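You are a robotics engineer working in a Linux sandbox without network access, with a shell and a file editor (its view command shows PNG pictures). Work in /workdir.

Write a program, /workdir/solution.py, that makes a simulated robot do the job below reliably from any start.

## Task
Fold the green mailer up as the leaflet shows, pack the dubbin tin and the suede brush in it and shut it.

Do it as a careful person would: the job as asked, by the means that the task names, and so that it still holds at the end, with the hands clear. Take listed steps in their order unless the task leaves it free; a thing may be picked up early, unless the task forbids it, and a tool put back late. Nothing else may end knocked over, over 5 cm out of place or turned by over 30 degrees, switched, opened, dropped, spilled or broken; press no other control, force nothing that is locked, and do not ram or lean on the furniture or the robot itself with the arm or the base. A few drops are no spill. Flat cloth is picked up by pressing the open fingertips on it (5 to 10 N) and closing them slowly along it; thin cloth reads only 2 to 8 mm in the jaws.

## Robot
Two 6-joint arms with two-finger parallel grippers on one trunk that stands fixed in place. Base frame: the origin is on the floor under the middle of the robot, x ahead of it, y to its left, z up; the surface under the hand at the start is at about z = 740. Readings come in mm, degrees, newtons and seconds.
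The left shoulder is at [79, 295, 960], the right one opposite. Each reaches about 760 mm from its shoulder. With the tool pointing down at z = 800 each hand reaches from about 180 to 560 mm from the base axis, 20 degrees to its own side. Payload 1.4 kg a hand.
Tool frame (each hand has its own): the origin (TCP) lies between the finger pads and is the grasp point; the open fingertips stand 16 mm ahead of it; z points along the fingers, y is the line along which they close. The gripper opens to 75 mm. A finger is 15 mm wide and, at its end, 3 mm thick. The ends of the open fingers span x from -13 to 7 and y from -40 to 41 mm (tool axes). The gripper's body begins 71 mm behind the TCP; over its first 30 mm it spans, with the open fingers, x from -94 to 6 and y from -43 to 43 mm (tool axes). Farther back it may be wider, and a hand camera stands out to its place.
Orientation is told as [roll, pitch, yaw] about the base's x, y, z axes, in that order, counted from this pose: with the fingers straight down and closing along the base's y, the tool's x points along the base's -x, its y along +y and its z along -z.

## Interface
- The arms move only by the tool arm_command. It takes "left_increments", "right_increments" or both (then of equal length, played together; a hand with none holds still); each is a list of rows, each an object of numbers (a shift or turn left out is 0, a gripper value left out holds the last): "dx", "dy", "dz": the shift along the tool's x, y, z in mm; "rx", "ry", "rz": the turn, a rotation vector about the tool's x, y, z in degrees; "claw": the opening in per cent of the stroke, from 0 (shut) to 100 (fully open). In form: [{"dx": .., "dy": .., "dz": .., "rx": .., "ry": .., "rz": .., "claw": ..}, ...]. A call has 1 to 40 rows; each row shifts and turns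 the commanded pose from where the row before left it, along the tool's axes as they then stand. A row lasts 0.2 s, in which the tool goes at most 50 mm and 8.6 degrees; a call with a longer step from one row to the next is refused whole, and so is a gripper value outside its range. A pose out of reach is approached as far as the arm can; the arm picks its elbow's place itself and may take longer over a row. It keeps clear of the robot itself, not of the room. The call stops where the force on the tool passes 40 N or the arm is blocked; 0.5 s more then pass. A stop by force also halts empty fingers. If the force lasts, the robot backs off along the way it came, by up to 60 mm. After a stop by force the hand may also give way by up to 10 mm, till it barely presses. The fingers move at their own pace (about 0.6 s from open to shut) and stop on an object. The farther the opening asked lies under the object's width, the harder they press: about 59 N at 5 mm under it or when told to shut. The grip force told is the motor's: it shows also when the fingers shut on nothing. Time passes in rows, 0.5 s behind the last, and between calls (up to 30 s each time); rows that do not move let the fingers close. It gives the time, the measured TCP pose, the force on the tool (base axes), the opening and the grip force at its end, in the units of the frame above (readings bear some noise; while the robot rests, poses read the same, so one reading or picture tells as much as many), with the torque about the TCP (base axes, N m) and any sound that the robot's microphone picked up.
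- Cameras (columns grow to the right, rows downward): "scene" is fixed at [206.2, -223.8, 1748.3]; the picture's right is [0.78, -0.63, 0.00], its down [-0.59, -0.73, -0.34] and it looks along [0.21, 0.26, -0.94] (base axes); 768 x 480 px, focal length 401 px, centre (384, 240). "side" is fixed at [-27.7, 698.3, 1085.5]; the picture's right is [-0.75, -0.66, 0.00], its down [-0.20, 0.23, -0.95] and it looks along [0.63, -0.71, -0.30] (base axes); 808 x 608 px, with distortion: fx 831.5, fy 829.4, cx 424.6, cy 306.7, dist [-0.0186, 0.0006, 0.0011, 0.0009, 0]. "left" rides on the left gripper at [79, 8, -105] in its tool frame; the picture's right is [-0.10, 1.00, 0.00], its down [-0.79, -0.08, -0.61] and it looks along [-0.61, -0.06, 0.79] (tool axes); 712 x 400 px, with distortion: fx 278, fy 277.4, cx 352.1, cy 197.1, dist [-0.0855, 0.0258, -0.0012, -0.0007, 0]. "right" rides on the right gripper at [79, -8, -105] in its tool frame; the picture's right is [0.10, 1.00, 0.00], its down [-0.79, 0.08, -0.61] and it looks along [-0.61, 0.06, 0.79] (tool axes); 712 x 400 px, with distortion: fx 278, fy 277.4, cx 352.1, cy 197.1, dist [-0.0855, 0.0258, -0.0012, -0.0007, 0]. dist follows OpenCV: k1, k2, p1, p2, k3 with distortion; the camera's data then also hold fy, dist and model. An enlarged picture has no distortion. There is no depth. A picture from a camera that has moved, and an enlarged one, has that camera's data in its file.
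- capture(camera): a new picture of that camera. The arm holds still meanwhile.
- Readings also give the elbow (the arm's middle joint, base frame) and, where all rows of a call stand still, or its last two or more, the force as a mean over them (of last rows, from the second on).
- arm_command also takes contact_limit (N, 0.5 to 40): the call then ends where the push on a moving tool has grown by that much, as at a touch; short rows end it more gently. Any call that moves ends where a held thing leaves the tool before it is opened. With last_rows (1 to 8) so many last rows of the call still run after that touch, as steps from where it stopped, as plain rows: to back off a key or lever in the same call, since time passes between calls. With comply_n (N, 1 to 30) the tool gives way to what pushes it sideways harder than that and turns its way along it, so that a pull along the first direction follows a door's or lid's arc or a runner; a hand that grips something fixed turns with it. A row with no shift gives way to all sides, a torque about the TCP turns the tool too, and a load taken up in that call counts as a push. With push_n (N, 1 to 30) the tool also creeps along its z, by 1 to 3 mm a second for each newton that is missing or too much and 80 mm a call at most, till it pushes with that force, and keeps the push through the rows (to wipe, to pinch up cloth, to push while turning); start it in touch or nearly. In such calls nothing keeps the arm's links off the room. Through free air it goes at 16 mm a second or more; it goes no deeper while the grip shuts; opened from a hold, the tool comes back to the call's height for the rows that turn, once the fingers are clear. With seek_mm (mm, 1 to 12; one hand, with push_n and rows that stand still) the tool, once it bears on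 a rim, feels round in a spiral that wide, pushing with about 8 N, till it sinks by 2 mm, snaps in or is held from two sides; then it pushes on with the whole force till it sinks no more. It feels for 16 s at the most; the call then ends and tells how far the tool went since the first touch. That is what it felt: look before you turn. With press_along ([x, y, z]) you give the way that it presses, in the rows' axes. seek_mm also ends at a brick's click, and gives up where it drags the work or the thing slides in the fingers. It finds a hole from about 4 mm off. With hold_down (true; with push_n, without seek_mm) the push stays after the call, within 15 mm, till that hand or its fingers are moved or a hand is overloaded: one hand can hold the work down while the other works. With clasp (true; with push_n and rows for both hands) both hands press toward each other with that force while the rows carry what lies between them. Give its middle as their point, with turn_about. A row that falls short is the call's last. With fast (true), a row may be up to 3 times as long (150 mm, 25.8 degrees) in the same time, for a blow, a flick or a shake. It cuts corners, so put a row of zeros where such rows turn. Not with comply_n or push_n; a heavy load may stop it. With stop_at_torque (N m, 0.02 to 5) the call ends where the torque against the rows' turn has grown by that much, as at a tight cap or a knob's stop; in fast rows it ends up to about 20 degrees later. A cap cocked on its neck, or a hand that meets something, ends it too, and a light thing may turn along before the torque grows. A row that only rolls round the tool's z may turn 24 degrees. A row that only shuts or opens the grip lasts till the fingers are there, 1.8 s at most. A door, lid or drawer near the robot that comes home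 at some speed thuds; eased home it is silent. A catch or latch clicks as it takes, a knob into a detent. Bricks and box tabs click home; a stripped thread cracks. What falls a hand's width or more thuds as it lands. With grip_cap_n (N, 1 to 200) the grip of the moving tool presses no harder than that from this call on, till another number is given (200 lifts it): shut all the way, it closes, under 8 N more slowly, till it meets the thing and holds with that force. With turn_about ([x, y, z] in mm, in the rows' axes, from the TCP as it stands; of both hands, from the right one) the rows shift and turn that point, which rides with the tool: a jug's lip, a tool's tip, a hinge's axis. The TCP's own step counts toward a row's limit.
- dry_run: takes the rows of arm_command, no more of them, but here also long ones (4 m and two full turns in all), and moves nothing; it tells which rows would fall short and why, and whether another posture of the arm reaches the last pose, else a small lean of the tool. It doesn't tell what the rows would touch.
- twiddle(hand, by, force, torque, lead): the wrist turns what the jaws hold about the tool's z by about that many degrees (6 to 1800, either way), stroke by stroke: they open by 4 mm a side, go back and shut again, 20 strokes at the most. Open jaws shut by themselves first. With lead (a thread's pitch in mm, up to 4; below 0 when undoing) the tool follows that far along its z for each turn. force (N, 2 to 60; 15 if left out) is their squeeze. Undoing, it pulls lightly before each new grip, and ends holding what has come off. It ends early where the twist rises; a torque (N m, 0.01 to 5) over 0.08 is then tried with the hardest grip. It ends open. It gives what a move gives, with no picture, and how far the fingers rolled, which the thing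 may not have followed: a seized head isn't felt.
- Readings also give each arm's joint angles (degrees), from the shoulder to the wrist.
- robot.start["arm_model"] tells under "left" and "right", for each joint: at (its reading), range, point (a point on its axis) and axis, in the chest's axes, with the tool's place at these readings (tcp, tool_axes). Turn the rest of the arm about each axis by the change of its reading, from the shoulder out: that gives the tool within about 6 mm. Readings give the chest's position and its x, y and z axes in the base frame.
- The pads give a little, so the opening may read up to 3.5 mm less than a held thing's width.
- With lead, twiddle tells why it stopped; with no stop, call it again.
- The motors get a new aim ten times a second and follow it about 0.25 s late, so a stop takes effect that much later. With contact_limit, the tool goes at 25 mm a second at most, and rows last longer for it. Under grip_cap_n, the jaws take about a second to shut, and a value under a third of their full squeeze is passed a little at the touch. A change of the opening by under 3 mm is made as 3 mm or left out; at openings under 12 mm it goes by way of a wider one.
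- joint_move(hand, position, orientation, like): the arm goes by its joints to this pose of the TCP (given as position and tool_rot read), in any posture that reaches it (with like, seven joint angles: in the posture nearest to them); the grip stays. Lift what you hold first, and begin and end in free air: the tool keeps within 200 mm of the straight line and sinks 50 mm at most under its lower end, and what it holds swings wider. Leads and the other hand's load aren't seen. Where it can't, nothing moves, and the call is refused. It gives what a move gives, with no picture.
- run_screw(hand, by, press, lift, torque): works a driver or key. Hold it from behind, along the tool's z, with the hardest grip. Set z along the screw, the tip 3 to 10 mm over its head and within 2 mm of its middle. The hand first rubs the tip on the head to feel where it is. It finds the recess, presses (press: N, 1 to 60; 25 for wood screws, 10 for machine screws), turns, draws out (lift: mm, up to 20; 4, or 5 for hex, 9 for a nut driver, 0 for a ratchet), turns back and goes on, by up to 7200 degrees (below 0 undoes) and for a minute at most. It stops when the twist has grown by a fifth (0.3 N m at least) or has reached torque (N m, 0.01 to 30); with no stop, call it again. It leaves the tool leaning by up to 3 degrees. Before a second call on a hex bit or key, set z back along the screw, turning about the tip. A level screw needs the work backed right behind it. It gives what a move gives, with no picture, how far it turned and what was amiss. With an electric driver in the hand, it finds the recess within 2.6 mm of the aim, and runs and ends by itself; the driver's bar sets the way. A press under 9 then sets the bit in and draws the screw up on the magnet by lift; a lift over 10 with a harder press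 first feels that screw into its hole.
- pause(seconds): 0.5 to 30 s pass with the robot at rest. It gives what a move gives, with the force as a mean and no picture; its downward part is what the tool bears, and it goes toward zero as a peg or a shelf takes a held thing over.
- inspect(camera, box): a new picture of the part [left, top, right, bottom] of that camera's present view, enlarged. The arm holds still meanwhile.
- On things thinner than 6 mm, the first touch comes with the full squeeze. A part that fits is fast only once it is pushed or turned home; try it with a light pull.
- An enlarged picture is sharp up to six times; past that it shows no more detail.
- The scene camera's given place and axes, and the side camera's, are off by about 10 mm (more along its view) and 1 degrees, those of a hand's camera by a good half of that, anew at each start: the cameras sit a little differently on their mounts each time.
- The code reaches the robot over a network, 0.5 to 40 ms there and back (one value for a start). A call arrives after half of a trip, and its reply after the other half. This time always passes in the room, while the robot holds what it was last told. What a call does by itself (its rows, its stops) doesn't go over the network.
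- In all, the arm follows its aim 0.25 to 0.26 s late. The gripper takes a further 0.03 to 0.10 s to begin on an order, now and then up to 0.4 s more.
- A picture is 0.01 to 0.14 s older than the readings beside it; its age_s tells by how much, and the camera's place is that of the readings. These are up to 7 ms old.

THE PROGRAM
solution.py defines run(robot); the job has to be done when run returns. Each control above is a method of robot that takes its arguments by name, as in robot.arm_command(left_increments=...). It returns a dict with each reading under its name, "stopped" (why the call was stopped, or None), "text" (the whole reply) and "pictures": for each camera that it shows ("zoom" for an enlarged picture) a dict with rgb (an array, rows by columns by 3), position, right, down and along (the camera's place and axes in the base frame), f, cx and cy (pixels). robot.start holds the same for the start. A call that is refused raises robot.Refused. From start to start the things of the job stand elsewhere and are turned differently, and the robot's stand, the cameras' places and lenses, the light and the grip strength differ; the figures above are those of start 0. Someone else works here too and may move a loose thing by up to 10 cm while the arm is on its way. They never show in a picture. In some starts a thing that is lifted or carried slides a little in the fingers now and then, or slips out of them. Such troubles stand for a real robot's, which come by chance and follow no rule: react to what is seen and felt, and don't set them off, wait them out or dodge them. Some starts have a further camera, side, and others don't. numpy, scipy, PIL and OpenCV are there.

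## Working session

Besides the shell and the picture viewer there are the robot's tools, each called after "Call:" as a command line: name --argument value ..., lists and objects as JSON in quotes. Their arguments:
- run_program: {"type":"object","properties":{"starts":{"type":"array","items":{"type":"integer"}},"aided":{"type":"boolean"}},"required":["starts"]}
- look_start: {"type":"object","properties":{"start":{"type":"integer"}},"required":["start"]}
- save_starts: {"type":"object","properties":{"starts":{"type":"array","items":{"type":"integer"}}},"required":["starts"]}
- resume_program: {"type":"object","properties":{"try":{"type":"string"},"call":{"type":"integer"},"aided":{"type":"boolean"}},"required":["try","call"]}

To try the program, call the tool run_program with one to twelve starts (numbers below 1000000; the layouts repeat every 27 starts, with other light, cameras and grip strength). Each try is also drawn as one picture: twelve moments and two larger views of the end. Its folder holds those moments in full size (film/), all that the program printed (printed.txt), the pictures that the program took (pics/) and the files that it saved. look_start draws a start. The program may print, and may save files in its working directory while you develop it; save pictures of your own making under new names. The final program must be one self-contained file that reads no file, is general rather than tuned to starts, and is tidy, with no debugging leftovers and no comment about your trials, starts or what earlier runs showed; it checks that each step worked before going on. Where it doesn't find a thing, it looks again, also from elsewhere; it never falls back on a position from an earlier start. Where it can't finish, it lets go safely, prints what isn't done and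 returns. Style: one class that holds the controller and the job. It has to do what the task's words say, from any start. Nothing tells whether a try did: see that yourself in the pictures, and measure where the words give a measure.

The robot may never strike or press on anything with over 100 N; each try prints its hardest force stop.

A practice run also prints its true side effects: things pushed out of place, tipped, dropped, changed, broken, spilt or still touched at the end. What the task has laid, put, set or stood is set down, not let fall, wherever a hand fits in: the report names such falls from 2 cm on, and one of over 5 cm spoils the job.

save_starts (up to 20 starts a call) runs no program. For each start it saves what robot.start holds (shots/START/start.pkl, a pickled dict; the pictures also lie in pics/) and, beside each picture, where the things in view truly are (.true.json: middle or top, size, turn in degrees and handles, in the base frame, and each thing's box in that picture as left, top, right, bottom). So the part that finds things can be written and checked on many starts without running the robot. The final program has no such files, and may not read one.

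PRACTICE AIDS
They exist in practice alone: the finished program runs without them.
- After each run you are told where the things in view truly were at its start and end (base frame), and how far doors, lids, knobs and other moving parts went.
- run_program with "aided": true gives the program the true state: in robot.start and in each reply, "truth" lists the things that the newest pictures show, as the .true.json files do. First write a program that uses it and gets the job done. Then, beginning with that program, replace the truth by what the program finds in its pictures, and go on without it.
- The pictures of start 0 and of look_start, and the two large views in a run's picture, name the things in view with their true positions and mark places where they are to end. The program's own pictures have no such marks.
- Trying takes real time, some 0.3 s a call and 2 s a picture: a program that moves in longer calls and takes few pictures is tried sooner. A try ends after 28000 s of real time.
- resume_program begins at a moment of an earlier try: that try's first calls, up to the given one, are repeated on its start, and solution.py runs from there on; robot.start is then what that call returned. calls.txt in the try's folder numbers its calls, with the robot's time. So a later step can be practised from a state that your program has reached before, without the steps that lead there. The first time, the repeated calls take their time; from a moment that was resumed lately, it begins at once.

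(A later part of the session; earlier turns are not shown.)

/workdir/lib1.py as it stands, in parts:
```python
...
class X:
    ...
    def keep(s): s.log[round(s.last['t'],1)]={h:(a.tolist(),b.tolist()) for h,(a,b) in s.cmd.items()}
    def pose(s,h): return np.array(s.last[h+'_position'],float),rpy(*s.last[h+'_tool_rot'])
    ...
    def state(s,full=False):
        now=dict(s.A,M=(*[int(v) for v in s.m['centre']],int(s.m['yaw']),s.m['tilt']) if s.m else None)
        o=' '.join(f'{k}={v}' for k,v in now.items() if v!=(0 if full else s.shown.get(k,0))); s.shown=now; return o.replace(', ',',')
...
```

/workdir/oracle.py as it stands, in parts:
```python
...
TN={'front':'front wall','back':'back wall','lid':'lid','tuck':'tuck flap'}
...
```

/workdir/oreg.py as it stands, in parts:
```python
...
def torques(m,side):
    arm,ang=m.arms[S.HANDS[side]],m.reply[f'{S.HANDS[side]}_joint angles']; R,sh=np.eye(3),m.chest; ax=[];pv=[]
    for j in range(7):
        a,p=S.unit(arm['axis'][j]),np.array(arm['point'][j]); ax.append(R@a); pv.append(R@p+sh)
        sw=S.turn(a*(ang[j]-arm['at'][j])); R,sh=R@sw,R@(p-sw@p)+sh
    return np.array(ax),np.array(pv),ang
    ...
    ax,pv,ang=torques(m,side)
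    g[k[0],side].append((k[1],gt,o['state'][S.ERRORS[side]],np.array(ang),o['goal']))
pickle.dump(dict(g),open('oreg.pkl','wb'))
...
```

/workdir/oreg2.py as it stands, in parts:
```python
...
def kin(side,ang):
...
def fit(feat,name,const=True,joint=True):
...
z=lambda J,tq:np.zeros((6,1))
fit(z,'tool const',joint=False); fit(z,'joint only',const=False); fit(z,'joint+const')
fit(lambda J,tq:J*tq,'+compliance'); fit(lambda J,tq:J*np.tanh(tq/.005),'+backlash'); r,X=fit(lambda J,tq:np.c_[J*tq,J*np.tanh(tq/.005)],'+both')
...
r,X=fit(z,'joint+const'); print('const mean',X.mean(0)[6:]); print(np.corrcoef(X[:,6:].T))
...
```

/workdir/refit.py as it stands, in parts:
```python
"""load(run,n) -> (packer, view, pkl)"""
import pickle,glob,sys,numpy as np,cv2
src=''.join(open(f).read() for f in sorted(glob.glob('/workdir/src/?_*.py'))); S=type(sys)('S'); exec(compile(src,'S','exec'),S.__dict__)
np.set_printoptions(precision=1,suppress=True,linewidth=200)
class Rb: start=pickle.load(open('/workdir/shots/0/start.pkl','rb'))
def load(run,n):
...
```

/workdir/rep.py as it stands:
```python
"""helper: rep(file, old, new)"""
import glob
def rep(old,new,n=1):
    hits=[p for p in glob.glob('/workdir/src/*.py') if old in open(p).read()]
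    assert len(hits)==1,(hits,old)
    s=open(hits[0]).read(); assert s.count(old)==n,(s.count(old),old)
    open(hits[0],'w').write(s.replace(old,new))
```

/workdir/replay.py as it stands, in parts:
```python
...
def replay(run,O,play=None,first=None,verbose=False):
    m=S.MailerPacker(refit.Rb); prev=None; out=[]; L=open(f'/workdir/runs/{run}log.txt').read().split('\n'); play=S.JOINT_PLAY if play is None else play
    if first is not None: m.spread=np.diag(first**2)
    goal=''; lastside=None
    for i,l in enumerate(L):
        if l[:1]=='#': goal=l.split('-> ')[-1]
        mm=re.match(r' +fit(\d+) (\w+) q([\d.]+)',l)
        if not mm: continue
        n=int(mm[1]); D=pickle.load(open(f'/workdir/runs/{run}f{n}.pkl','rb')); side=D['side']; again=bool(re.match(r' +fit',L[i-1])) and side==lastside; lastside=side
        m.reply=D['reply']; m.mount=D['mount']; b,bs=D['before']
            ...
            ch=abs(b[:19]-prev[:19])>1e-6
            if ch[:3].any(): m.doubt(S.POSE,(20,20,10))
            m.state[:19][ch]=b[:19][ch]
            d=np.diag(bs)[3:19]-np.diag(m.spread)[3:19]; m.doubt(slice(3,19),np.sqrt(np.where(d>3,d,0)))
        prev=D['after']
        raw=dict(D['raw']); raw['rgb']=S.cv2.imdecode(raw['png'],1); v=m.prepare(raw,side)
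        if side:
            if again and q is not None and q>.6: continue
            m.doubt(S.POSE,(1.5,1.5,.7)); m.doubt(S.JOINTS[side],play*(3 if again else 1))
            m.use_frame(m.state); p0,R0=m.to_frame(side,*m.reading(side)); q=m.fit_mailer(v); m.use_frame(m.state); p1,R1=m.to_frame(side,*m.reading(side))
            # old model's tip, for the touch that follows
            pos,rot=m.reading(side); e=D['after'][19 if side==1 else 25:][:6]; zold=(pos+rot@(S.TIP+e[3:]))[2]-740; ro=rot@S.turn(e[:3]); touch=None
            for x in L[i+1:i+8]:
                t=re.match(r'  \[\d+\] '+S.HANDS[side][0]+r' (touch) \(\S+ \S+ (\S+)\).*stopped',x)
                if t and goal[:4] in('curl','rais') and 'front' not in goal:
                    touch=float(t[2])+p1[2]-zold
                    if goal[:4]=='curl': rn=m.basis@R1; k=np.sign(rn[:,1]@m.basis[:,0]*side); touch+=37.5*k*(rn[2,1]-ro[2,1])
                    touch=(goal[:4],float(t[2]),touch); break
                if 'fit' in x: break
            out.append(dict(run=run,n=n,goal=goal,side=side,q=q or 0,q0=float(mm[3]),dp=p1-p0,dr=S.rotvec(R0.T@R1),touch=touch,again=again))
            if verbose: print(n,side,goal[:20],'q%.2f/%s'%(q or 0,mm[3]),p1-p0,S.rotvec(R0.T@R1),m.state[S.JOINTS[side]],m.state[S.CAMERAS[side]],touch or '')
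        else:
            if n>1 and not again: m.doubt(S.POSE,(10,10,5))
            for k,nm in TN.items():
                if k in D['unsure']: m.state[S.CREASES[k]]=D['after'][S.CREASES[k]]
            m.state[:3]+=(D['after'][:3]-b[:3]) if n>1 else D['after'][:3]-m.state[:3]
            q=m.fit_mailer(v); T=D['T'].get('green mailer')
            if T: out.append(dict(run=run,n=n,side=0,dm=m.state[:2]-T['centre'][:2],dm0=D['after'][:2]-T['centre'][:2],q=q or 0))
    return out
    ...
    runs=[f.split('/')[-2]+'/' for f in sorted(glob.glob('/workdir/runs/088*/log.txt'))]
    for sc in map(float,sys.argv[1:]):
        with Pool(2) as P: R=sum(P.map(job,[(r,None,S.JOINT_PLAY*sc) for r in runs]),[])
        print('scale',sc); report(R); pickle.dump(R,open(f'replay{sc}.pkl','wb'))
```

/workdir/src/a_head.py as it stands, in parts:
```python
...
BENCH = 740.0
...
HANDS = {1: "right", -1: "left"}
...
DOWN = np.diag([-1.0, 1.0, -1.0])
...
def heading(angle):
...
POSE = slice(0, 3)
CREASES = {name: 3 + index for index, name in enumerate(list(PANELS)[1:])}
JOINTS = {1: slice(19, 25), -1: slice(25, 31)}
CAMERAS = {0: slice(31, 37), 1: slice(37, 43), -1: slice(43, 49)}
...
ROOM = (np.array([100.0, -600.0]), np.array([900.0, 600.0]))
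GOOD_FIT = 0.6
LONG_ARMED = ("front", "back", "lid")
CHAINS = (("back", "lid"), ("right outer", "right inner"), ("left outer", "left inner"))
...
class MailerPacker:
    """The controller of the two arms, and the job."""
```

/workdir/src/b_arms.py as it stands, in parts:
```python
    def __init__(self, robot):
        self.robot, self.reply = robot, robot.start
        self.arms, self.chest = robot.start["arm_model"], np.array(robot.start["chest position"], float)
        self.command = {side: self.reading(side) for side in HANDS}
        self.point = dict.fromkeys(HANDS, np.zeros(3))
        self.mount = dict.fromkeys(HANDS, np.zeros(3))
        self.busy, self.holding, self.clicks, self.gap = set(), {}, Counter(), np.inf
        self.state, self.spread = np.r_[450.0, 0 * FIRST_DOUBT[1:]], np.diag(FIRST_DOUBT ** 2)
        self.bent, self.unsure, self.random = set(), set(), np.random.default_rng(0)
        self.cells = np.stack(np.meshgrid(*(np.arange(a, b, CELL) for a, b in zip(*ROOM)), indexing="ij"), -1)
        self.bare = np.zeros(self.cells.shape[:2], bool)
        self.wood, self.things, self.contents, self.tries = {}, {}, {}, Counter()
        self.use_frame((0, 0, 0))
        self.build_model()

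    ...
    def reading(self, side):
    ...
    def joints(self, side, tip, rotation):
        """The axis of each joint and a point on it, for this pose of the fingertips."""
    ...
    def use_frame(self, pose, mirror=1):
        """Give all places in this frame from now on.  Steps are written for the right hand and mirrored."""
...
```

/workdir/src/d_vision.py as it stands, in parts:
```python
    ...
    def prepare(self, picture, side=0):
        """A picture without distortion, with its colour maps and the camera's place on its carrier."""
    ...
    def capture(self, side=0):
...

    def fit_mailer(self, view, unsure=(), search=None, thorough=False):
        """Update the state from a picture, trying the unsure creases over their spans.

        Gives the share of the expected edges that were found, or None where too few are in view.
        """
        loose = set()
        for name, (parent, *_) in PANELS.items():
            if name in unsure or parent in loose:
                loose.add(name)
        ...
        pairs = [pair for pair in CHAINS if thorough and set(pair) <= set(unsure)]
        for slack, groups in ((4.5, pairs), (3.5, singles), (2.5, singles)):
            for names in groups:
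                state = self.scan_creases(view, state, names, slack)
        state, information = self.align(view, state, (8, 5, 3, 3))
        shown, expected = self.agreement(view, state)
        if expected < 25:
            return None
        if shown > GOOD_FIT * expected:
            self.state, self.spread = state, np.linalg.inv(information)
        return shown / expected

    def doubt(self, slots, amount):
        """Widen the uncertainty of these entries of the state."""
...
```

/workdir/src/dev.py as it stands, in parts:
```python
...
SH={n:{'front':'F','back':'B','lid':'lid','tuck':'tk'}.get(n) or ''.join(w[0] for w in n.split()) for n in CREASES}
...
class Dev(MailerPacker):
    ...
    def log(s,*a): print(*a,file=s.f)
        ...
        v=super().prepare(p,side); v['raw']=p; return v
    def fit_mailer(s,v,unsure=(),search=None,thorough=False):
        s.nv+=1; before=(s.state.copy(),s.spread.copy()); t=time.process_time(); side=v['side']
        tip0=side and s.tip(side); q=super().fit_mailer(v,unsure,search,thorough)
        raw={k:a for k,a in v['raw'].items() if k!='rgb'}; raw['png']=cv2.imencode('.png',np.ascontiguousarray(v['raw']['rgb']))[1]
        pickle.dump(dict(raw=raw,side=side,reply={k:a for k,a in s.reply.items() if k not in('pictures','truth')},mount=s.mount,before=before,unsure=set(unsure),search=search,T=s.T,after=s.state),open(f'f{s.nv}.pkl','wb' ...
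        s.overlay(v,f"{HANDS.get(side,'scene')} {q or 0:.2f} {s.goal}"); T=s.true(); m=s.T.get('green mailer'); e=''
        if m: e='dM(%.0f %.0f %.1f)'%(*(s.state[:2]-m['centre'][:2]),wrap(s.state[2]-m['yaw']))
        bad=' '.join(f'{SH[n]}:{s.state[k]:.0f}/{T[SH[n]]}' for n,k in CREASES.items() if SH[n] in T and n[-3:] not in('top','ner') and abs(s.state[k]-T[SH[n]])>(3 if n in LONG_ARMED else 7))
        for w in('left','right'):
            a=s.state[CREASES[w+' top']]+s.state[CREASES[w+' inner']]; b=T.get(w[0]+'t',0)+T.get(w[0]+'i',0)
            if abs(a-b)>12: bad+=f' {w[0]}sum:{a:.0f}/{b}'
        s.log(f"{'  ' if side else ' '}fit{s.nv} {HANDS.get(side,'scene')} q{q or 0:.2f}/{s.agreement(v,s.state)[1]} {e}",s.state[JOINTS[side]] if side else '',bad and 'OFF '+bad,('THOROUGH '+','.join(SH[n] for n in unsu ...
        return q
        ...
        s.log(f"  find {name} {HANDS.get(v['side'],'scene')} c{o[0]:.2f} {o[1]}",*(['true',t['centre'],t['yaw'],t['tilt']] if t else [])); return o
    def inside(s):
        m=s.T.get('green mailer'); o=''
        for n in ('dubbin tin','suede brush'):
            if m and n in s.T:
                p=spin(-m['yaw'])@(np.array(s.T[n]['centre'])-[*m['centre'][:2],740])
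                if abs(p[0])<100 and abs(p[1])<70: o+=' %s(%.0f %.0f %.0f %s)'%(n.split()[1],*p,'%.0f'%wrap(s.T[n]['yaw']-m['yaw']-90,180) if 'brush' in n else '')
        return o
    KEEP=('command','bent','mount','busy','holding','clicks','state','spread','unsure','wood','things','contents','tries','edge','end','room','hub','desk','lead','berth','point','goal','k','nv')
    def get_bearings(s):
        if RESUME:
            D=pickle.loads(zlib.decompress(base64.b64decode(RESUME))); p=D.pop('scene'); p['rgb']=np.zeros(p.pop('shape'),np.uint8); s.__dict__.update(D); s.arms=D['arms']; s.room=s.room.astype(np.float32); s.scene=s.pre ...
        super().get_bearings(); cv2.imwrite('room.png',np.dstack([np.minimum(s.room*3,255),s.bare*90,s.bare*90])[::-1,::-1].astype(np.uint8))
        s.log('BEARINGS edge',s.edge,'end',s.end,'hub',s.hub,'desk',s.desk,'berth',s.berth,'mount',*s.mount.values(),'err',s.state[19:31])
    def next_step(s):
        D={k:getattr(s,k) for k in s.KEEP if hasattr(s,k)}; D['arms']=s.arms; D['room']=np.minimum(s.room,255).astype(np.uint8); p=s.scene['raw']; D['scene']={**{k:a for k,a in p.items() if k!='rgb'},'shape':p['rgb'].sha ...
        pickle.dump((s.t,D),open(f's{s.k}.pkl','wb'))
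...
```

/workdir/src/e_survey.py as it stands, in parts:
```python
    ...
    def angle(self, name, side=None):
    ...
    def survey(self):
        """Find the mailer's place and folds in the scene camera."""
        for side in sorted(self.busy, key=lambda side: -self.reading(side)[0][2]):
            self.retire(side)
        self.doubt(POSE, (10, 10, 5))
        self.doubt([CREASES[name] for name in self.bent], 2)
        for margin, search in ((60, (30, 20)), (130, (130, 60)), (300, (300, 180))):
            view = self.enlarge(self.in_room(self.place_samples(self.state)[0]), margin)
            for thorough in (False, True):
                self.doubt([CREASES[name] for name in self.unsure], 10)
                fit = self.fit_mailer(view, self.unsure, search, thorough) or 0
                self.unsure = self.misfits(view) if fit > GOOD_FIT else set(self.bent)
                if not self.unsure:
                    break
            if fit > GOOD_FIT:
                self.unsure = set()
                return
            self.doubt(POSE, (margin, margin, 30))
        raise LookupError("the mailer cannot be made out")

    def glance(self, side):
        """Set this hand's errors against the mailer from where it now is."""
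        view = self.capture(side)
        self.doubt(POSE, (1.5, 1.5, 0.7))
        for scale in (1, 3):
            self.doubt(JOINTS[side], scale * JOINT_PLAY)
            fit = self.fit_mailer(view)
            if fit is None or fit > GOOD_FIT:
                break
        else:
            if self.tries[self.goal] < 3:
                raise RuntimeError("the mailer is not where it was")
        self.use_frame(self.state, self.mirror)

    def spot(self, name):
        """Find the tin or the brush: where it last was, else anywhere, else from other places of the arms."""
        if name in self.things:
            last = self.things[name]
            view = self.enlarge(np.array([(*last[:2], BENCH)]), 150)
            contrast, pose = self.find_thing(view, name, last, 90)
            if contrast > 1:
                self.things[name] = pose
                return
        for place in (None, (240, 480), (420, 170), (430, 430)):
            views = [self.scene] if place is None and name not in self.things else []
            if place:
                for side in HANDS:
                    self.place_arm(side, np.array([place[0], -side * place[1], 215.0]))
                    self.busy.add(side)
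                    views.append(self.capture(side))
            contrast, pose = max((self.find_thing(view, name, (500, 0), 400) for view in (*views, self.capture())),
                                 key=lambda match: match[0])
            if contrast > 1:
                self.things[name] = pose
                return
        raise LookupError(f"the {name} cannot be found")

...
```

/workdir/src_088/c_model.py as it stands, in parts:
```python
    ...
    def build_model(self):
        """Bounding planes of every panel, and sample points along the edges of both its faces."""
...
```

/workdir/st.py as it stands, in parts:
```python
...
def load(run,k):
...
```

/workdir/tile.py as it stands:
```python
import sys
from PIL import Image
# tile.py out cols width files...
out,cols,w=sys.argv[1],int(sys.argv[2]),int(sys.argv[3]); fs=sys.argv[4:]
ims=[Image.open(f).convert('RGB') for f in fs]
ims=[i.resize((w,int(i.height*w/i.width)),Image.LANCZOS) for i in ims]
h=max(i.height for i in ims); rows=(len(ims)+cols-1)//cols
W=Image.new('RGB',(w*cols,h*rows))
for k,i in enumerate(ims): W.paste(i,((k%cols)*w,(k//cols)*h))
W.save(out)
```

```bash
cd /workdir; cat > oreg3.py <<'E'
import io,contextlib
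with contextlib.redirect_stdout(io.StringIO()):
    s=open('oreg2.py').read().replace('S.ERRORS','S.JOINTS'); exec(s[:s.index("fit(z,'tool const'")]); r,X=fit(z,'j')
np.set_printoptions(precision=1)
sides=np.array([k[1] for k in data]); print(np.corrcoef(X[:,:6].T).round(1))
def lev(side,p,R):
    ax,pv=m.joints(side,p,R); return np.radians(np.cross(ax,p-pv))
# sign of my closed-form axes against the arm model's
for side in(1,-1):
    ang=m.reply[S.HANDS[side]+'_joint angles']; J,_=kin(side,ang); p,R=m.reading(side); ax,_=m.joints(side,p+R@S.TIP,R); sg=np.sign((ax@R*J[:3].T).sum(1)); X[sides==side,:6]*=sg
for x in(250,330,410,490):
  for zz in(20,110,200):
    print(x,zz,*[np.sqrt(np.mean([(xx[:6]@lev(sd,np.array([x,-sd*y,740.+zz]),S.DOWN))**2 for xx,sd in zip(X,sides)],0)) for y in(0,150,300)])
print(X[:,:6].std(0)); C=np.cov(X[:,:6].T); print(np.linalg.eigh(C)[0]**.5); np.set_printoptions(precision=2);print(np.linalg.eigh(C)[1].T)
E
python3 oreg3.py 2>&1 | grep -v Warn
```

```text
[[ 1.  -0.3  0.1 -0.3  0.8 -0.1]
 [-0.3  1.  -1.   1.   0.   0. ]
 [ 0.1 -1.   1.  -1.  -0.1 -0. ]
 [-0.3  1.  -1.   1.  -0.   0.1]
 [ 0.8  0.  -0.1 -0.   1.  -0.4]
 [-0.1  0.  -0.   0.1 -0.4  1. ]]
250 20 [2.1 5.1 1.5] [2.6 4.4 1.4] [3.8 3.5 1.8]
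250 110 [2.2 5.  1.8] [2.7 4.3 2.7] [3.8 3.5 3.4]
250 200 [2.6 5.  2. ] [3.1 4.3 3.3] [4.2 3.5 4.1]
330 20 [2.7 5.4 1.6] [3.1 4.5 1.3] [4.  3.6 1.3]
330 110 [2.9 5.3 1.7] [3.1 4.4 2. ] [4.  3.6 2.4]
330 200 [3.3 5.4 1.7] [3.4 4.4 2.5] [4.2 3.6 2.9]
410 20 [3.9 5.9 1.8] [3.8 4.7 1.4] [4.5 3.8 1.2]
410 110 [4.2 5.9 1.8] [3.8 4.6 1.6] [4.4 3.8 1.7]
410 200 [5.1 6.2 1.9] [4.3 4.6 1.7] [4.7 3.8 2. ]
490 20 [6.  6.6 2.3] [5.2 5.  1.6] [5.5 4.  1.5]
490 110 [5.6 6.4 2.4] [5.4 5.  1.6] [5.5 4.  1.5]
490 200 [5.2 6.1 2.5] [6.3 5.  1.7] [6.5 4.  1.5]
[0.5 0.9 1.4 2.2 0.9 2. ]
[0.1 0.2 0.4 0.7 1.9 3. ]
[[-0.05  0.93  0.32 -0.16 -0.1   0.03]
 [-0.03  0.17 -0.81 -0.55 -0.11 -0.01]
 [ 0.97  0.09 -0.04  0.01  0.2   0.  ]
 [-0.19  0.05  0.03 -0.21  0.92 -0.27]
 [ 0.09 -0.11  0.2  -0.26 -0.3  -0.88]
 [-0.06  0.3  -0.44  0.75  0.05 -0.38]]
```

```bash
cd /workdir; cat > ed.py <<'E'
from rep import rep
rep('''FIRST_DOUBT = np.r_[999, 999, 360, [0.3] * 16, [0.7, 1.3, 1.7, 2.5, 1.3, 2.5] * 2,
                    [0.8] * 3, [9] * 3, [0.5, 0.5, 0.5, 1.2, 1.2, 3] * 2]
JOINT_PLAY = np.array([0.1, 0.1, 0.15, 0.25, 0.25, 0.25])
''','''FIRST_DOUBT = np.r_[999, 999, 360, [0.3] * 16, [0] * 12, [0.8] * 3, [9] * 3, [0.5, 0.5, 0.5, 1.2, 1.2, 3] * 2]
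''')
rep('''        self.use_frame((0, 0, 0))
        self.build_model()
''','''        for side in HANDS:
            self.doubt_hand(side, (320, -220 * side, BENCH + 20), DOWN, 2.5, 2.5)
        self.use_frame((0, 0, 0))
        self.build_model()
''')
rep('''        self.spread[slots, slots] += np.square(amount)
''','''        self.spread[slots, slots] += np.square(amount)

    def doubt_hand(self, side, tip, rotation, angle, distance):
        """Widen the uncertainty of an arm's joints, by what turns and shifts its fingertips this much in this pose."""
        axes, pivots = self.joints(side, tip, rotation)
        effects = np.hstack([axes / angle, np.radians(np.cross(axes, tip - pivots)) / distance])
        self.spread[JOINTS[side], JOINTS[side]] += np.linalg.inv(effects @ effects.T)
''')
rep("self.doubt(JOINTS[side], scale * JOINT_PLAY)","self.doubt_hand(side, *view[\"carrier\"], 0.3 * scale, scale)")
E
python3 ed.py; python3 - <<'E'
s=open('replay.py').read()
s=s.replace("; play=S.JOINT_PLAY if play is None else play","").replace("m.doubt(S.JOINTS[side],play*(3 if again else 1))","m.doubt_hand(side,*v['carrier'],*np.array(play)*(3 if again else 1))")
s=s.replace("for sc in map(float,sys.argv[1:]):","for sc in sys.argv[1:]:").replace("(r,None,S.JOINT_PLAY*sc)","(r,None,eval(sc))")
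open('replay.py','w').write(s)
E
export OMP_NUM_THREADS=1 OPENBLAS_NUM_THREADS=1; python3 replay.py 0.3,1 0.2,0.5 0.45,1.5 2>&1 | grep -v Warn
```

```text
scale 0.3,1
n 538 q<.6: new 28 old 33 meanq 0.827 0.821 innov [2.65 3.   1.28] [0.38 0.39 0.54]
  touch curl 24 old/new mean [1.75 1.13] sd [2.28 1.41]  touch rais 25 old/new mean [2.64 1.39] sd [1.13 1.07]  dM [3.87 2.63] old [0.93 3.15]
scale 0.2,0.5
n 538 q<.6: new 27 old 33 meanq 0.825 0.821 innov [2.57 2.79 1.06] [0.34 0.34 0.54]
  touch curl 24 old/new mean [1.75 0.84] sd [2.28 1.28]  touch rais 25 old/new mean [2.64 0.94] sd [1.13 1.09]  dM [3.77 2.78] old [0.93 3.15]
scale 0.45,1.5
n 538 q<.6: new 24 old 33 meanq 0.832 0.821 innov [2.9  3.22 1.48] [0.47 0.5  0.59]
  touch curl 24 old/new mean [1.75 1.31] sd [2.28 1.43]  touch rais 25 old/new mean [2.64 1.6 ] sd [1.13 1.07]  dM [4.08 2.51] old [0.93 3.15]
```

```bash
cd /workdir; ls replay*.pkl; python3 - <<'E'
import pickle,numpy as np,collections,glob
np.set_printoptions(precision=2,suppress=True,linewidth=200)
for f in sorted(glob.glob('replay*.pkl')):
    R=pickle.load(open(f,'rb')); G=[r for r in R if r['side'] and r['goal'] and not r['again'] and r['q']>.6]
    print(f,'p68',np.percentile([abs(r['dp']) for r in G],68,0),np.percentile([abs(r['dr']) for r in G],68,0),'p97',np.percentile([abs(r['dp']) for r in G],97,0))
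np.set_printoptions(precision=1)
R=pickle.load(open('replay0.3,1.pkl','rb')); g=collections.defaultdict(list)
for r in R:
    if not r['side']: g[r['run']].append(r)
    elif r['goal'] and np.linalg.norm(r['dp'])>10: print(r['run'][9:],r['n'],r['side'],r['goal'][:24],'%.2f %.2f'%(r['q'],r['q0']),r['dp'],r['dr'])
for k,a in g.items(): print(k[9:],' '.join('%d:(%d,%d|%d,%d)'%(r['n'],*r['dm'],*r['dm0']) for r in a[2:3]+a[5:30:6]))
E
```

```text
replay0.2,0.5.pkl
replay0.3,1.pkl
replay0.4.pkl
replay0.45,1.5.pkl
replay1.0.pkl
replay2.0.pkl
replay0.2,0.5.pkl p68 [1.69 2.07 0.65] [0.28 0.25 0.33] p97 [5.79 6.65 2.5 ]
replay0.3,1.pkl p68 [1.84 2.25 1.02] [0.34 0.32 0.35] p97 [6.11 6.98 3.11]
replay0.4.pkl p68 [1.61 1.87 0.6 ] [0.21 0.18 0.32] p97 [4.96 5.64 2.44]
replay0.45,1.5.pkl p68 [1.93 2.39 1.13] [0.42 0.42 0.38] p97 [6.88 7.17 3.39]
replay1.0.pkl p68 [1.56 1.99 0.92] [0.27 0.25 0.36] p97 [4.77 5.67 2.95]
replay2.0.pkl p68 [1.81 2.23 1.19] [0.35 0.34 0.4 ] p97 [5.61 6.32 3.44]
11/ 7 -1 turn the blank by up to  0.86 0.86 [ 9.9  9.9 -3.2] [-1.2 -0.1 -0.8]
4/ 6 -1 slide the blank between  0.91 0.91 [ 9.5 -8.1 -3.4] [-0.2  0.1 -0.6]
5/ 13 1 turn the blank by up to  1.00 1.00 [ -7.6 -11.5  -2.6] [1.  0.5 0.2]
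6/ 9 -1 turn the blank by up to  0.96 0.96 [-30.9  22.8  -0.4] [-1.1 -0.8 -6.2]
6/ 11 1 turn the blank by up to  1.00 1.00 [-7.9 16.5 -0.2] [-1.  -1.1 -4.9]
6/ 13 1 slide the blank between  0.84 0.83 [ 8.8 -9.7  0.3] [0.4 1.8 0.1]
9/ 10 -1 turn the blank by up to  1.00 0.99 [ -7.3  -1.9 -10.4] [-0.6  1.1 -0. ]
9/ 92 -1 fold the right wing 0.92 0.85 [  3.6 -10.1   0.7] [-0.3  1.   0.1]
0/ 5:(3,4|0,0) 10:(6,1|1,0) 25:(3,1|1,5) 40:(3,0|-1,4) 56:(4,0|0,5) 69:(3,0|0,5)
11/ 5:(-3,7|-2,-8) 9:(2,2|-3,-7) 24:(-1,7|-5,-10) 37:(0,12|-2,-13) 55:(147,408|144,383)
14/ 5:(-7,9|-2,-1) 9:(-5,7|-3,-2) 23:(-3,2|-3,0) 40:(-2,0|0,-2) 56:(-3,0|0,0) 69:(-2,0|0,0)
17/ 5:(-1,-2|1,5) 10:(-1,-1|0,4) 20:(-1,1|0,4) 35:(-3,0|0,4) 54:(-3,0|0,6) 68:(-2,-1|1,7)
18/ 5:(-5,0|-4,0) 9:(-4,0|-1,0) 24:(-4,-2|-1,4) 42:(0,-2|0,4) 57:(0,-2|0,4) 72:(0,-2|0,4)
2/ 5:(-3,-6|-1,0) 8:(-4,-6|-2,0) 18:(-7,-3|-5,-2) 33:(-8,1|-5,-2) 51:(-6,2|-1,0) 67:(-6,2|0,0)
20/ 5:(-4,-6|-1,0) 8:(-4,-6|-1,0) 18:(2,0|1,0) 36:(5,-2|3,4) 48:(5,-2|2,2)
3/ 5:(4,4|0,-3) 9:(4,1|0,-3) 25:(5,1|0,-5) 38:(7,3|0,0) 52:(10,4|1,0) 68:(11,5|0,-1)
4/ 5:(-15,1|-4,-3) 13:(-9,-1|-4,-3) 28:(-9,1|-3,-4) 42:(-7,2|0,-3) 55:(-7,3|0,-3) 72:(-6,3|0,-2)
5/ 5:(0,-2|-2,0) 8:(0,-2|-3,0) 19:(1,-8|-2,-1) 32:(0,-7|-3,0) 46:(0,-5|-1,0) 60:(0,-3|0,0)
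6/ 5:(31,38|-1,1) 8:(29,35|-2,1) 21:(-3,5|-2,0) 34:(-1,4|-1,0) 46:(0,3|-1,0) 62:(0,2|0,0)
9/ 5:(0,0|-1,3) 8:(-1,0|-1,2) 23:(1,-2|2,2) 36:(2,-2|2,4) 53:(4,-3|0,5) 75:(5,-3|0,5)
```

```bash
cd /workdir; cat > dbg.py <<'E'
from refit import *
for run in ('088_start4/','088_start6/'):
  m=S.MailerPacker(Rb)
  for n in range(1,7):
    D=pickle.load(open(f'runs/{run}f{n}.pkl','rb')); side=D['side']; m.reply=D['reply']; m.mount=D['mount']
    raw=dict(D['raw']); raw['rgb']=cv2.imdecode(raw['png'],1); v=m.prepare(raw,side)
    if not side and n>1: m.doubt(S.POSE,(10,10,5))
    q=m.fit_mailer(v,search=D['search']); T=D['T']['green mailer']
    print(n,side,'%.2f'%q,m.state[:2]-T['centre'][:2],'old',D['after'][:2]-T['centre'][:2],'sd',np.diag(m.spread)[:2]**.5,'scene',m.state[S.CAMERAS[0]],*([m.state[S.JOINTS[side]],m.state[S.CAMERAS[side]]] if side else []))
E
python3 dbg.py 2>&1 | grep -v Warn
```

```text
1 0 0.99 [-20. -13.] old [-20. -13.] sd [14.2 17.1] scene [  0.1   0.7  -0.   -0.   -0.  -17.8]
2 0 0.98 [-11.9 -18.6] old [-11.9 -18.6] sd [11.2 13.6] scene [ -0.1   0.3  -0.   -0.   -0.  -20.8]
3 1 0.84 [-10.   -0.5] old [-5.9 -1.1] sd [3.8 3.8] scene [  0.2   0.3   0.1   1.5   8.9 -20.5] [ 0.9  1.3 -1.8  2.  -1.1 -1.9] [ 0.1 -0.  -0.1  0.  -0.2  0.5]
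4 -1 0.95 [-7.2 -3.1] old [-4.2 -3.3] sd [1.9 2.5] scene [  0.2   0.2  -0.3   3.2   9.  -20.9] [-0.1  2.8 -3.6  4.3  1.2 -3.4] [-0.1  0.1 -0.1  0.1  0.2  1.3]
5 0 0.98 [-7.1 -3.2] old [-4.1 -3.4] sd [2.  2.5] scene [  0.1   0.2  -0.3   1.8  10.9 -21.4]
6 -1 0.91 [-5.7 -2.9] old [-5.8 -4.7] sd [1.7 2.4] scene [  0.2   0.2  -1.4   3.5  16.7 -21.1] [ 0.6  2.4 -2.2  2.6  0.5 -1.9] [-0.7  0.4  0.   0.3 -0.2 -2.2]
1 0 0.99 [ 7.9 10.1] old [ 7.9 10.1] sd [14.4 12.5] scene [ 0.3  0.1  0.   0.   0.  -1.1]
2 0 0.98 [ 4.4 11.5] old [ 4.4 11.5] sd [13.1 11.1] scene [ 0.2  0.1  0.   0.   0.  -8. ]
3 1 0.93 [-2.6  2.8] old [-2.   1.8] sd [2.8 3.3] scene [ 0.1  0.2 -0.5 -1.1 -4.8 -8.1] [ 0.8  0.   0.2 -0.5 -0.9 -0.7] [ 0.  -0.  -0.1 -0.   0.1  1.1]
4 -1 0.93 [-0.6  0.9] old [-1.6  1.7] sd [2.  2.3] scene [ 0.1  0.1 -0.8  2.7 -5.  -8.5] [-0.1 -0.8  1.2 -1.2  0.6 -2.1] [ 0.1 -0.1 -0.1  0.3  0.2  1.2]
5 0 0.98 [-0.9  0.8] old [-1.8  1.7] sd [2.  2.3] scene [ 0.1  0.2 -0.8  3.3 -5.5 -9.4]
6 0 0.98 [-1.1  0.7] old [-2.1  1.6] sd [2.  2.3] scene [ 0.1  0.2 -0.7  3.9 -5.7 -9.7]
```

```bash
cd /workdir; python3 - <<'E'
s=open('replay.py').read()
s=s.replace("            m.state[:3]+=(D['after'][:3]-b[:3]) if n>1 else D['after'][:3]-m.state[:3]\n            q=m.fit_mailer(v);","            q=m.fit_mailer(v,search=D['search']);")
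open('replay.py','w').write(s)
E
rm replay*.pkl; export OMP_NUM_THREADS=1 OPENBLAS_NUM_THREADS=1; python3 replay.py 0.25,0.7 2>&1 | grep -v Warn; python3 - <<'E'
import pickle,numpy as np,collections,glob
np.set_printoptions(precision=1,suppress=True,linewidth=200)
R=pickle.load(open('replay0.25,0.7.pkl','rb')); G=[r for r in R if r['side'] and r['goal'] and not r['again'] and r['q']>.6]
print('p68',np.percentile([abs(r['dp']) for r in G],68,0),'p97',np.percentile([abs(r['dp']) for r in G],97,0))
g=collections.defaultdict(list)
for r in R:
    if not r['side']: g[r['run']].append(r)
    elif r['goal'] and not r['again'] and (np.linalg.norm(r['dp'])>9 or 0<r['q']<.6): print(r['run'][9:],r['n'],r['side'],r['goal'][:24],'%.2f %.2f'%(r['q'],r['q0']),r['dp'],r['dr'])
for k,a in g.items(): print(k[9:],' '.join('%d:(%d,%d|%d,%d)'%(r['n'],*r['dm'],*r['dm0']) for r in a[2:3]+a[5:30:8]))
E
```

```text
scale 0.25,0.7
n 538 q<.6: new 26 old 33 meanq 0.828 0.821 innov [1.75 2.24 1.11] [0.33 0.33 0.34]
  touch curl 24 old/new mean [1.75 1.  ] sd [2.28 1.33]  touch rais 25 old/new mean [2.64 1.23] sd [1.13 1.1 ]  dM [3.26 2.29] old [0.93 3.15]
p68 [1.5 2.2 0.8] p97 [4.1 5.3 2.6]
0/ 94 1 press the lid home 0.55 0.58 [0. 0. 0.] [0. 0. 0.]
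18/ 70 -1 bend the tuck flap 0.58 0.68 [0. 0. 0.] [0. 0. 0.]
20/ 31 -1 raise the back wall 0.55 0.48 [0. 0. 0.] [0. 0. 0.]
20/ 41 -1 raise the back wall 0.44 0.66 [0. 0. 0.] [0. 0. 0.]
5/ 69 -1 roll the left wall in 0.43 0.51 [0. 0. 0.] [0. 0. 0.]
5/ 74 -1 roll the left wall in 0.42 0.52 [0. 0. 0.] [0. 0. 0.]
6/ 72 1 fold the right wing 0.50 0.62 [0. 0. 0.] [0. 0. 0.]
9/ 10 -1 turn the blank by up to  1.00 0.99 [ -6.6  -2.6 -10.6] [-0.6  1.2 -0.1]
9/ 14 -1 slide the blank between  0.51 0.50 [0. 0. 0.] [0. 0. 0.]
9/ 21 -1 break the walls' creases 0.59 0.59 [0. 0. 0.] [0. 0. 0.]
9/ 55 1 raise the right wall 0.49 0.50 [0. 0. 0.] [0. 0. 0.]
9/ 59 1 raise the right wall 0.52 0.52 [0. 0. 0.] [0. 0. 0.]
9/ 63 1 raise the right wall 0.51 0.51 [0. 0. 0.] [0. 0. 0.]
9/ 67 1 raise the right wall 0.52 0.53 [0. 0. 0.] [0. 0. 0.]
9/ 81 -1 roll the left wall in 0.57 0.57 [0. 0. 0.] [0. 0. 0.]
9/ 85 -1 roll the left wall in 0.58 0.62 [0. 0. 0.] [0. 0. 0.]
0/ 5:(1,-1|0,0) 10:(4,-2|1,0) 28:(1,-2|0,4) 50:(3,-1|0,6) 69:(2,-2|0,5)
11/ 5:(-1,0|-2,-8) 9:(0,1|-3,-7) 29:(0,6|-4,-12) 49:(1,8|0,-11)
14/ 5:(-4,0|-2,-1) 9:(-4,0|-3,-2) 28:(-5,-1|-3,0) 50:(-2,-2|0,-1) 69:(-2,-1|0,0)
17/ 5:(-2,0|1,5) 10:(-1,0|0,4) 26:(-1,2|1,5) 48:(-4,0|-1,5) 68:(-2,0|1,7)
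18/ 5:(-4,-1|-4,0) 9:(-2,0|-1,0) 30:(-1,-2|0,4) 54:(0,-2|0,4) 72:(0,-2|0,4)
2/ 5:(-2,-1|-1,0) 8:(-3,-1|-2,0) 24:(-6,2|-6,-2) 45:(-6,3|-2,-1) 67:(-6,3|0,0)
20/ 5:(1,0|-1,0) 8:(1,0|-1,0) 23:(6,0|2,0) 44:(7,0|2,2)
3/ 5:(5,-3|0,-3) 9:(5,-2|0,-3) 28:(4,0|0,-4) 46:(7,2|0,0) 68:(11,4|0,-1)
4/ 5:(-7,-3|-4,-3) 13:(-4,-2|-4,-3) 32:(-6,2|-3,-3) 51:(-4,2|0,-3) 72:(-5,3|0,-2)
5/ 5:(-1,0|-2,0) 8:(-2,-1|-3,0) 25:(0,0|-1,0) 42:(0,1|-2,0) 60:(0,1|0,0)
6/ 5:(-1,1|-1,1) 8:(-2,1|-2,1) 25:(-1,0|-2,0) 42:(1,-2|-1,0) 62:(1,-2|0,0)
9/ 5:(-1,1|-1,3) 8:(-1,1|-1,2) 29:(1,-2|2,4) 47:(3,-3|0,5) 75:(5,-3|0,5)
```

```bash
cd /workdir; python3 -c "
from rep import rep
rep('0.3 * scale, scale)','0.25 * scale, 0.7 * scale)')"; R=runs/088_start; python3 tile.py t.png 3 1590 ${R}9/o14.jpg ${R}9/o55.jpg ${R}9/o81.jpg ${R}5/o69.jpg ${R}6/o72.jpg ${R}20/o41.jpg; grep -h -E 'fit(14|55|81) ' ${R}9/log.txt; grep -h 'fit69 ' ${R}5/log.txt;  grep -h 'fit72 ' ${R}6/log.txt; grep -h 'fit41 ' ${R}20/log.txt
```

```text
  fit14 left q0.50/129 dM(2 2 0.0) [ 1.5 -3.2  0.2 -4.8 -4.2 -4.2]   0.2s
  fit55 right q0.50/70 dM(0 5 -0.3) [ 0.8 -0.2 -1.  -1.6  4.4  5.3] OFF  rsum:28/65  0.2s
  fit81 left q0.57/86 dM(0 5 -0.9) [-0.9 -3.3  3.5 -5.7 -2.6 -6.1] OFF lo:62/50 lsum:78/63  0.2s
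  fit69 left q0.51/123 dM(0 -1 -0.5) [ 0.3  0.6 -0.8 -0.4  0.2  3.5] OFF lo:40/51 lsum:71/94  0.2s
  fit72 right q0.62/84 dM(1 1 -0.6) [ 0.1  0.3 -1.6  6.3 -1.1 -0. ] OFF lfe:97/90  0.2s
  fit41 left q0.66/58 dM(2 4 0.6) [-2.8 -0.8  2.6 -0.9  9.7  0.1]   0.2s
```

View /workdir/t.png

```text
read_image /workdir/t.png failed: ret.returncode=1, ret.stderr=b'convert: the picture is 4770x1786 pixels; each side may be at most 4096\n'
```

```bash
cd /workdir; R=runs/088_start; python3 tile.py t.png 3 560 ${R}9/o14.jpg ${R}9/o55.jpg ${R}9/o81.jpg ${R}5/o69.jpg ${R}6/o72.jpg ${R}20/o41.jpg
```

```text
(no output)
```

View /workdir/t.png

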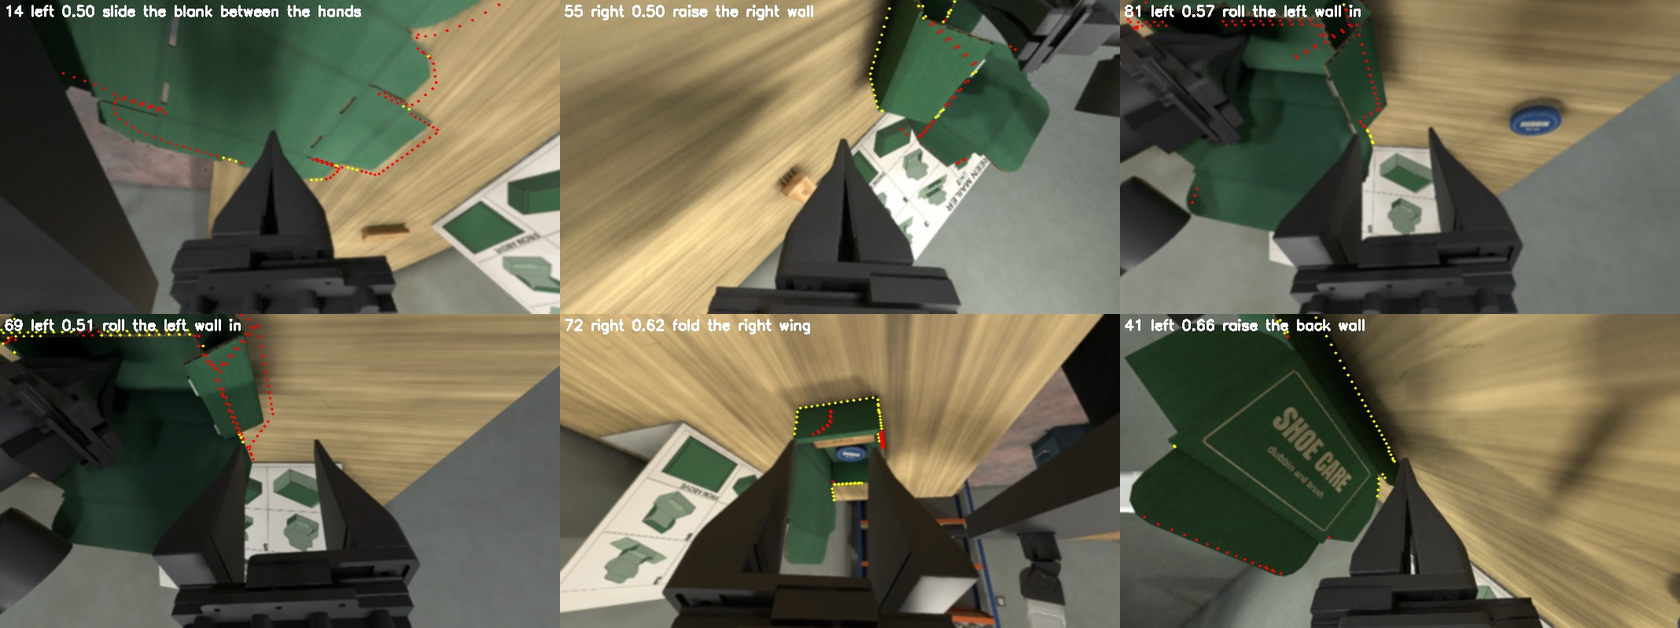

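```bash
cd /workdir; cat > ed.py <<'E'
from rep import rep
s=open('src/e_survey.py').read(); a=s.index('    def glance'); b=s.index('    def spot')
rep(s[a:b],'''    def glance(self, side):
        """Set this hand against the mailer from where it now is, and check that the mailer is as it was."""
        view, before = self.capture(side), self.state.copy()
        self.doubt(POSE, (1.5, 1.5, 0.7))
        for scale, unsure, enough in ((1, set(), GOOD_FIT), (3, self.unsure | self.last_bent, FAIR_FIT)):
            self.doubt_hand(side, *view["carrier"], 0.25 * scale, 0.7 * scale)
            self.doubt([CREASES[name] for name in unsure], 8)
            fit = self.fit_mailer(view, unsure, thorough=True, enough=enough)
            if fit is None or fit > enough:
                break
        self.use_frame(self.state, self.mirror)
        changed = (fit or 1) < FAIR_FIT or abs(self.state - before)[list(CREASES.values())].max() > 20
        if changed and self.tries[self.goal] < 3:
            raise RuntimeError("the mailer is not as it was")

''')
rep("GOOD_FIT = 0.6\n","GOOD_FIT, FAIR_FIT = 0.6, 0.45\n")
rep("def fit_mailer(self, view, unsure=(), search=None, thorough=False):","def fit_mailer(self, view, unsure=(), search=None, thorough=False, enough=GOOD_FIT):")
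rep("        if shown > GOOD_FIT * expected:\n","        if shown > enough * expected:\n")
rep("self.bent, self.unsure, self.random = set(), set(), np.random.default_rng(0)","self.bent, self.last_bent, self.unsure, self.random = set(), set(), set(), np.random.default_rng(0)")
rep('''        self.doubt(POSE, (10, 10, 5))
''','''        self.last_bent = set(self.unsure or self.last_bent)
        self.doubt(POSE, (10, 10, 5))
''')
rep("def fit_mailer(s,v,unsure=(),search=None,thorough=False):","def fit_mailer(s,v,unsure=(),search=None,thorough=False,enough=GOOD_FIT):")
rep("q=super().fit_mailer(v,unsure,search,thorough)","q=super().fit_mailer(v,unsure,search,thorough,enough)")
rep("KEEP=('command','bent',","KEEP=('command','bent','last_bent','gap',")
rep("""('THOROUGH '+','.join(SH[n] for n in unsure)) if thorough else ''""","""('THOROUGH '+','.join(SH[n] for n in unsure)) if thorough and unsure else ''""")
E
python3 ed.py; cat > replay2.py <<'E'
"""replay with the real glance; also a displaced-prior test"""
import sys,glob,re,pickle,numpy as np,time,copy
import refit; from refit import S
from oracle import TN
def errs(m,T):
    t={k:T['green mailer '+nm]['now'] for k,nm in TN.items() if 'green mailer '+nm in T}; e={k:m.angle(k)-t[k] for k in t if k[-3:] not in('top','ner')}
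    for w in('left','right'):
        if w+' top' in t and w+' inner' in t: e[w+' sum']=m.angle(w+' top')+m.angle(w+' inner')-t[w+' top']-t[w+' inner']
    return ' '.join('%s%+d'%(''.join(x[0] for x in k.split()) if ' ' in k else k,v) for k,v in e.items() if abs(v)>8)
def replay(run):
    m=S.MailerPacker(refit.Rb); prev=None; out=[]; L=open(f'/workdir/runs/{run}log.txt').read().split('\n'); goal=''; lastside=None; rng=np.random.default_rng(0); m.goal='x'
    fits=[]; fm=m.fit_mailer
    def spy(*a,**k): q=fm(*a,**k); fits.append(q); return q
    m.fit_mailer=spy
    for i,l in enumerate(L):
        if l[:1]=='#': goal=l.split('-> ')[-1]
        mm=re.match(r' +fit(\d+) (\w+) q([\d.]+)',l)
        if not mm: continue
        n=int(mm[1]); D=pickle.load(open(f'/workdir/runs/{run}f{n}.pkl','rb')); side=D['side']; again=bool(re.match(r' +fit',L[i-1])) and side==lastside; lastside=side
        m.reply=D['reply']; m.mount=D['mount']; b,bs=D['before']
        if prev is not None:
            ch=abs(b[:19]-prev[:19])>1e-6
            if ch[:3].any(): m.doubt(S.POSE,(20,20,10))
            m.state[:19][ch]=b[:19][ch]
            d=np.diag(bs)[3:19]-np.diag(m.spread)[3:19]; m.doubt(slice(3,19),np.sqrt(np.where(d>3,d,0)))
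        prev=D['after']
        raw=dict(D['raw']); raw['rgb']=S.cv2.imdecode(raw['png'],1); v=m.prepare(raw,side)
        if side and goal:
            if again: continue
            m.capture=lambda side:v; keep=m.state.copy(),m.spread.copy()
            if n%4==0:
                m.state[:2]+=S.heading(rng.uniform(0,360))[:2]*rng.uniform(30,100); fits.clear()
                try: m.glance(side); r=''
                except RuntimeError: r='RAISE'
                out.append(('moved',fits[-1],r,np.linalg.norm(m.state[:2]-keep[0][:2]))); m.state,m.spread=keep
            e0=errs(m,D['T']); fits.clear()
            try: m.glance(side); r=''
            except RuntimeError: r='RAISE'
            if len(fits)>1 or r: out.append(('bad',f"{run[9:]}{n} {goal[:22]} {[round(q or 0,2) for q in fits]} {r} before[{e0}] after[{errs(m,D['T'])}]"))
        elif side: m.fit_mailer(v)
        else:
            if n>1 and not again: m.doubt(S.POSE,(10,10,5)); m.last_bent=set(D['unsure'] or m.last_bent)
            for k in D['unsure']: m.state[S.CREASES[k]]=D['after'][S.CREASES[k]]
            m.fit_mailer(v,search=D['search'])
    return out
if __name__=='__main__':
    from multiprocessing import Pool
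    runs=[f.split('/')[-2]+'/' for f in sorted(glob.glob('/workdir/runs/088*/log.txt'))]
    with Pool(2) as P: R=sum(P.map(replay,runs,1),[])
    for r in R:
        if r[0]=='bad': print(r[1])
    M=[r for r in R if r[0]=='moved']; print(len(M),'raised',sum(bool(r[2]) for r in M),'not raised:',' '.join('%.2f/%d'%(r[1] or -1,r[3]) for r in M if not r[2]))
    print(np.percentile([r[1] for r in M if r[1] and r[2]],[10,50,90,100])*100)
E
export OMP_NUM_THREADS=1 OPENBLAS_NUM_THREADS=1; time python3 replay2.py 2>&1 | grep -v Warn | sed 's/np.float[0-9]*//g'
```

```text
0/94 press the lid home [(0.56), (0.88)] RAISE before[lid+32 tuck+88 ls-9 rs-21] after[ls-9 rs-21]
11/54 roll the right wall in [(0.91)] RAISE before[rs+12] after[]
14/76 close the lid [(0.53), (0.62)] RAISE before[tuck+14 rs+16] after[lid+44 tuck+12 rs+16]
14/77 close the lid [(0.03), (0.87)] RAISE before[lid+44 tuck+12 rs+16] after[rs+16]
17/85 turn the box sideways [(0.8)] RAISE before[ro+19] after[rfe-25 ro+18]
17/88 push the brush back [(0.75)] RAISE before[rfe-11 rbe-12 ro+23] after[rfe-11 rbe-34 ro+23]
18/70 bend the tuck flap [(0.59), (0.64)] RAISE before[] after[back-23 lid-20]
18/71 bend the tuck flap [(0.34), (0.93)] RAISE before[back-23 lid-20] after[]
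20/31 raise the back wall [(0.56), 0]  before[front+8 rfe+16] after[front+8 rfe+16]
20/41 raise the back wall [(0.43), (0.46)] RAISE before[] after[back+55 lid+39]
4/44 turn the box to face t [(0.72)] RAISE before[rs-8] after[]
5/69 roll the left wall in [(0.44), (0.46)] RAISE before[lo-9 ls-23 rs-11] after[ls-30 rs-11]
5/74 roll the left wall in [(0.47), (0.45)]  before[ls-29 rs-11] after[ls-28 rs-11]
6/72 fold the right wing [(0.52), (0.6)]  before[] after[lo+12]
9/14 slide the blank betwee [(0.51), (0.52)]  before[] after[]
9/21 break the walls' creas [(0.59), (0.57)]  before[tuck+14] after[]
9/55 raise the right wall [(0.48), (0.88)] RAISE before[rs-37] after[]
9/63 raise the right wall [(0.52), (0.9)] RAISE before[rs-37] after[]
9/67 raise the right wall [(0.51), (0.86)] RAISE before[rs-37] after[]
9/81 roll the left wall in [(0.56), (0.84)]  before[lo+11 ls+14] after[]
125 raised 105 not raised: 0.62/28 0.56/25 0.51/29 0.57/28 0.88/25 0.46/81 -1.00/75 -1.00/75 0.53/29 0.49/29 0.59/41 0.46/27 0.74/28 0.73/28 0.50/38 -1.00/75 0.53/29 -1.00/48 0.63/80 0.56/28
[ 1.5 16.7 40.8 60.8]
real	5m14.721s
user	9m29.816s
sys	0m1.363s
```

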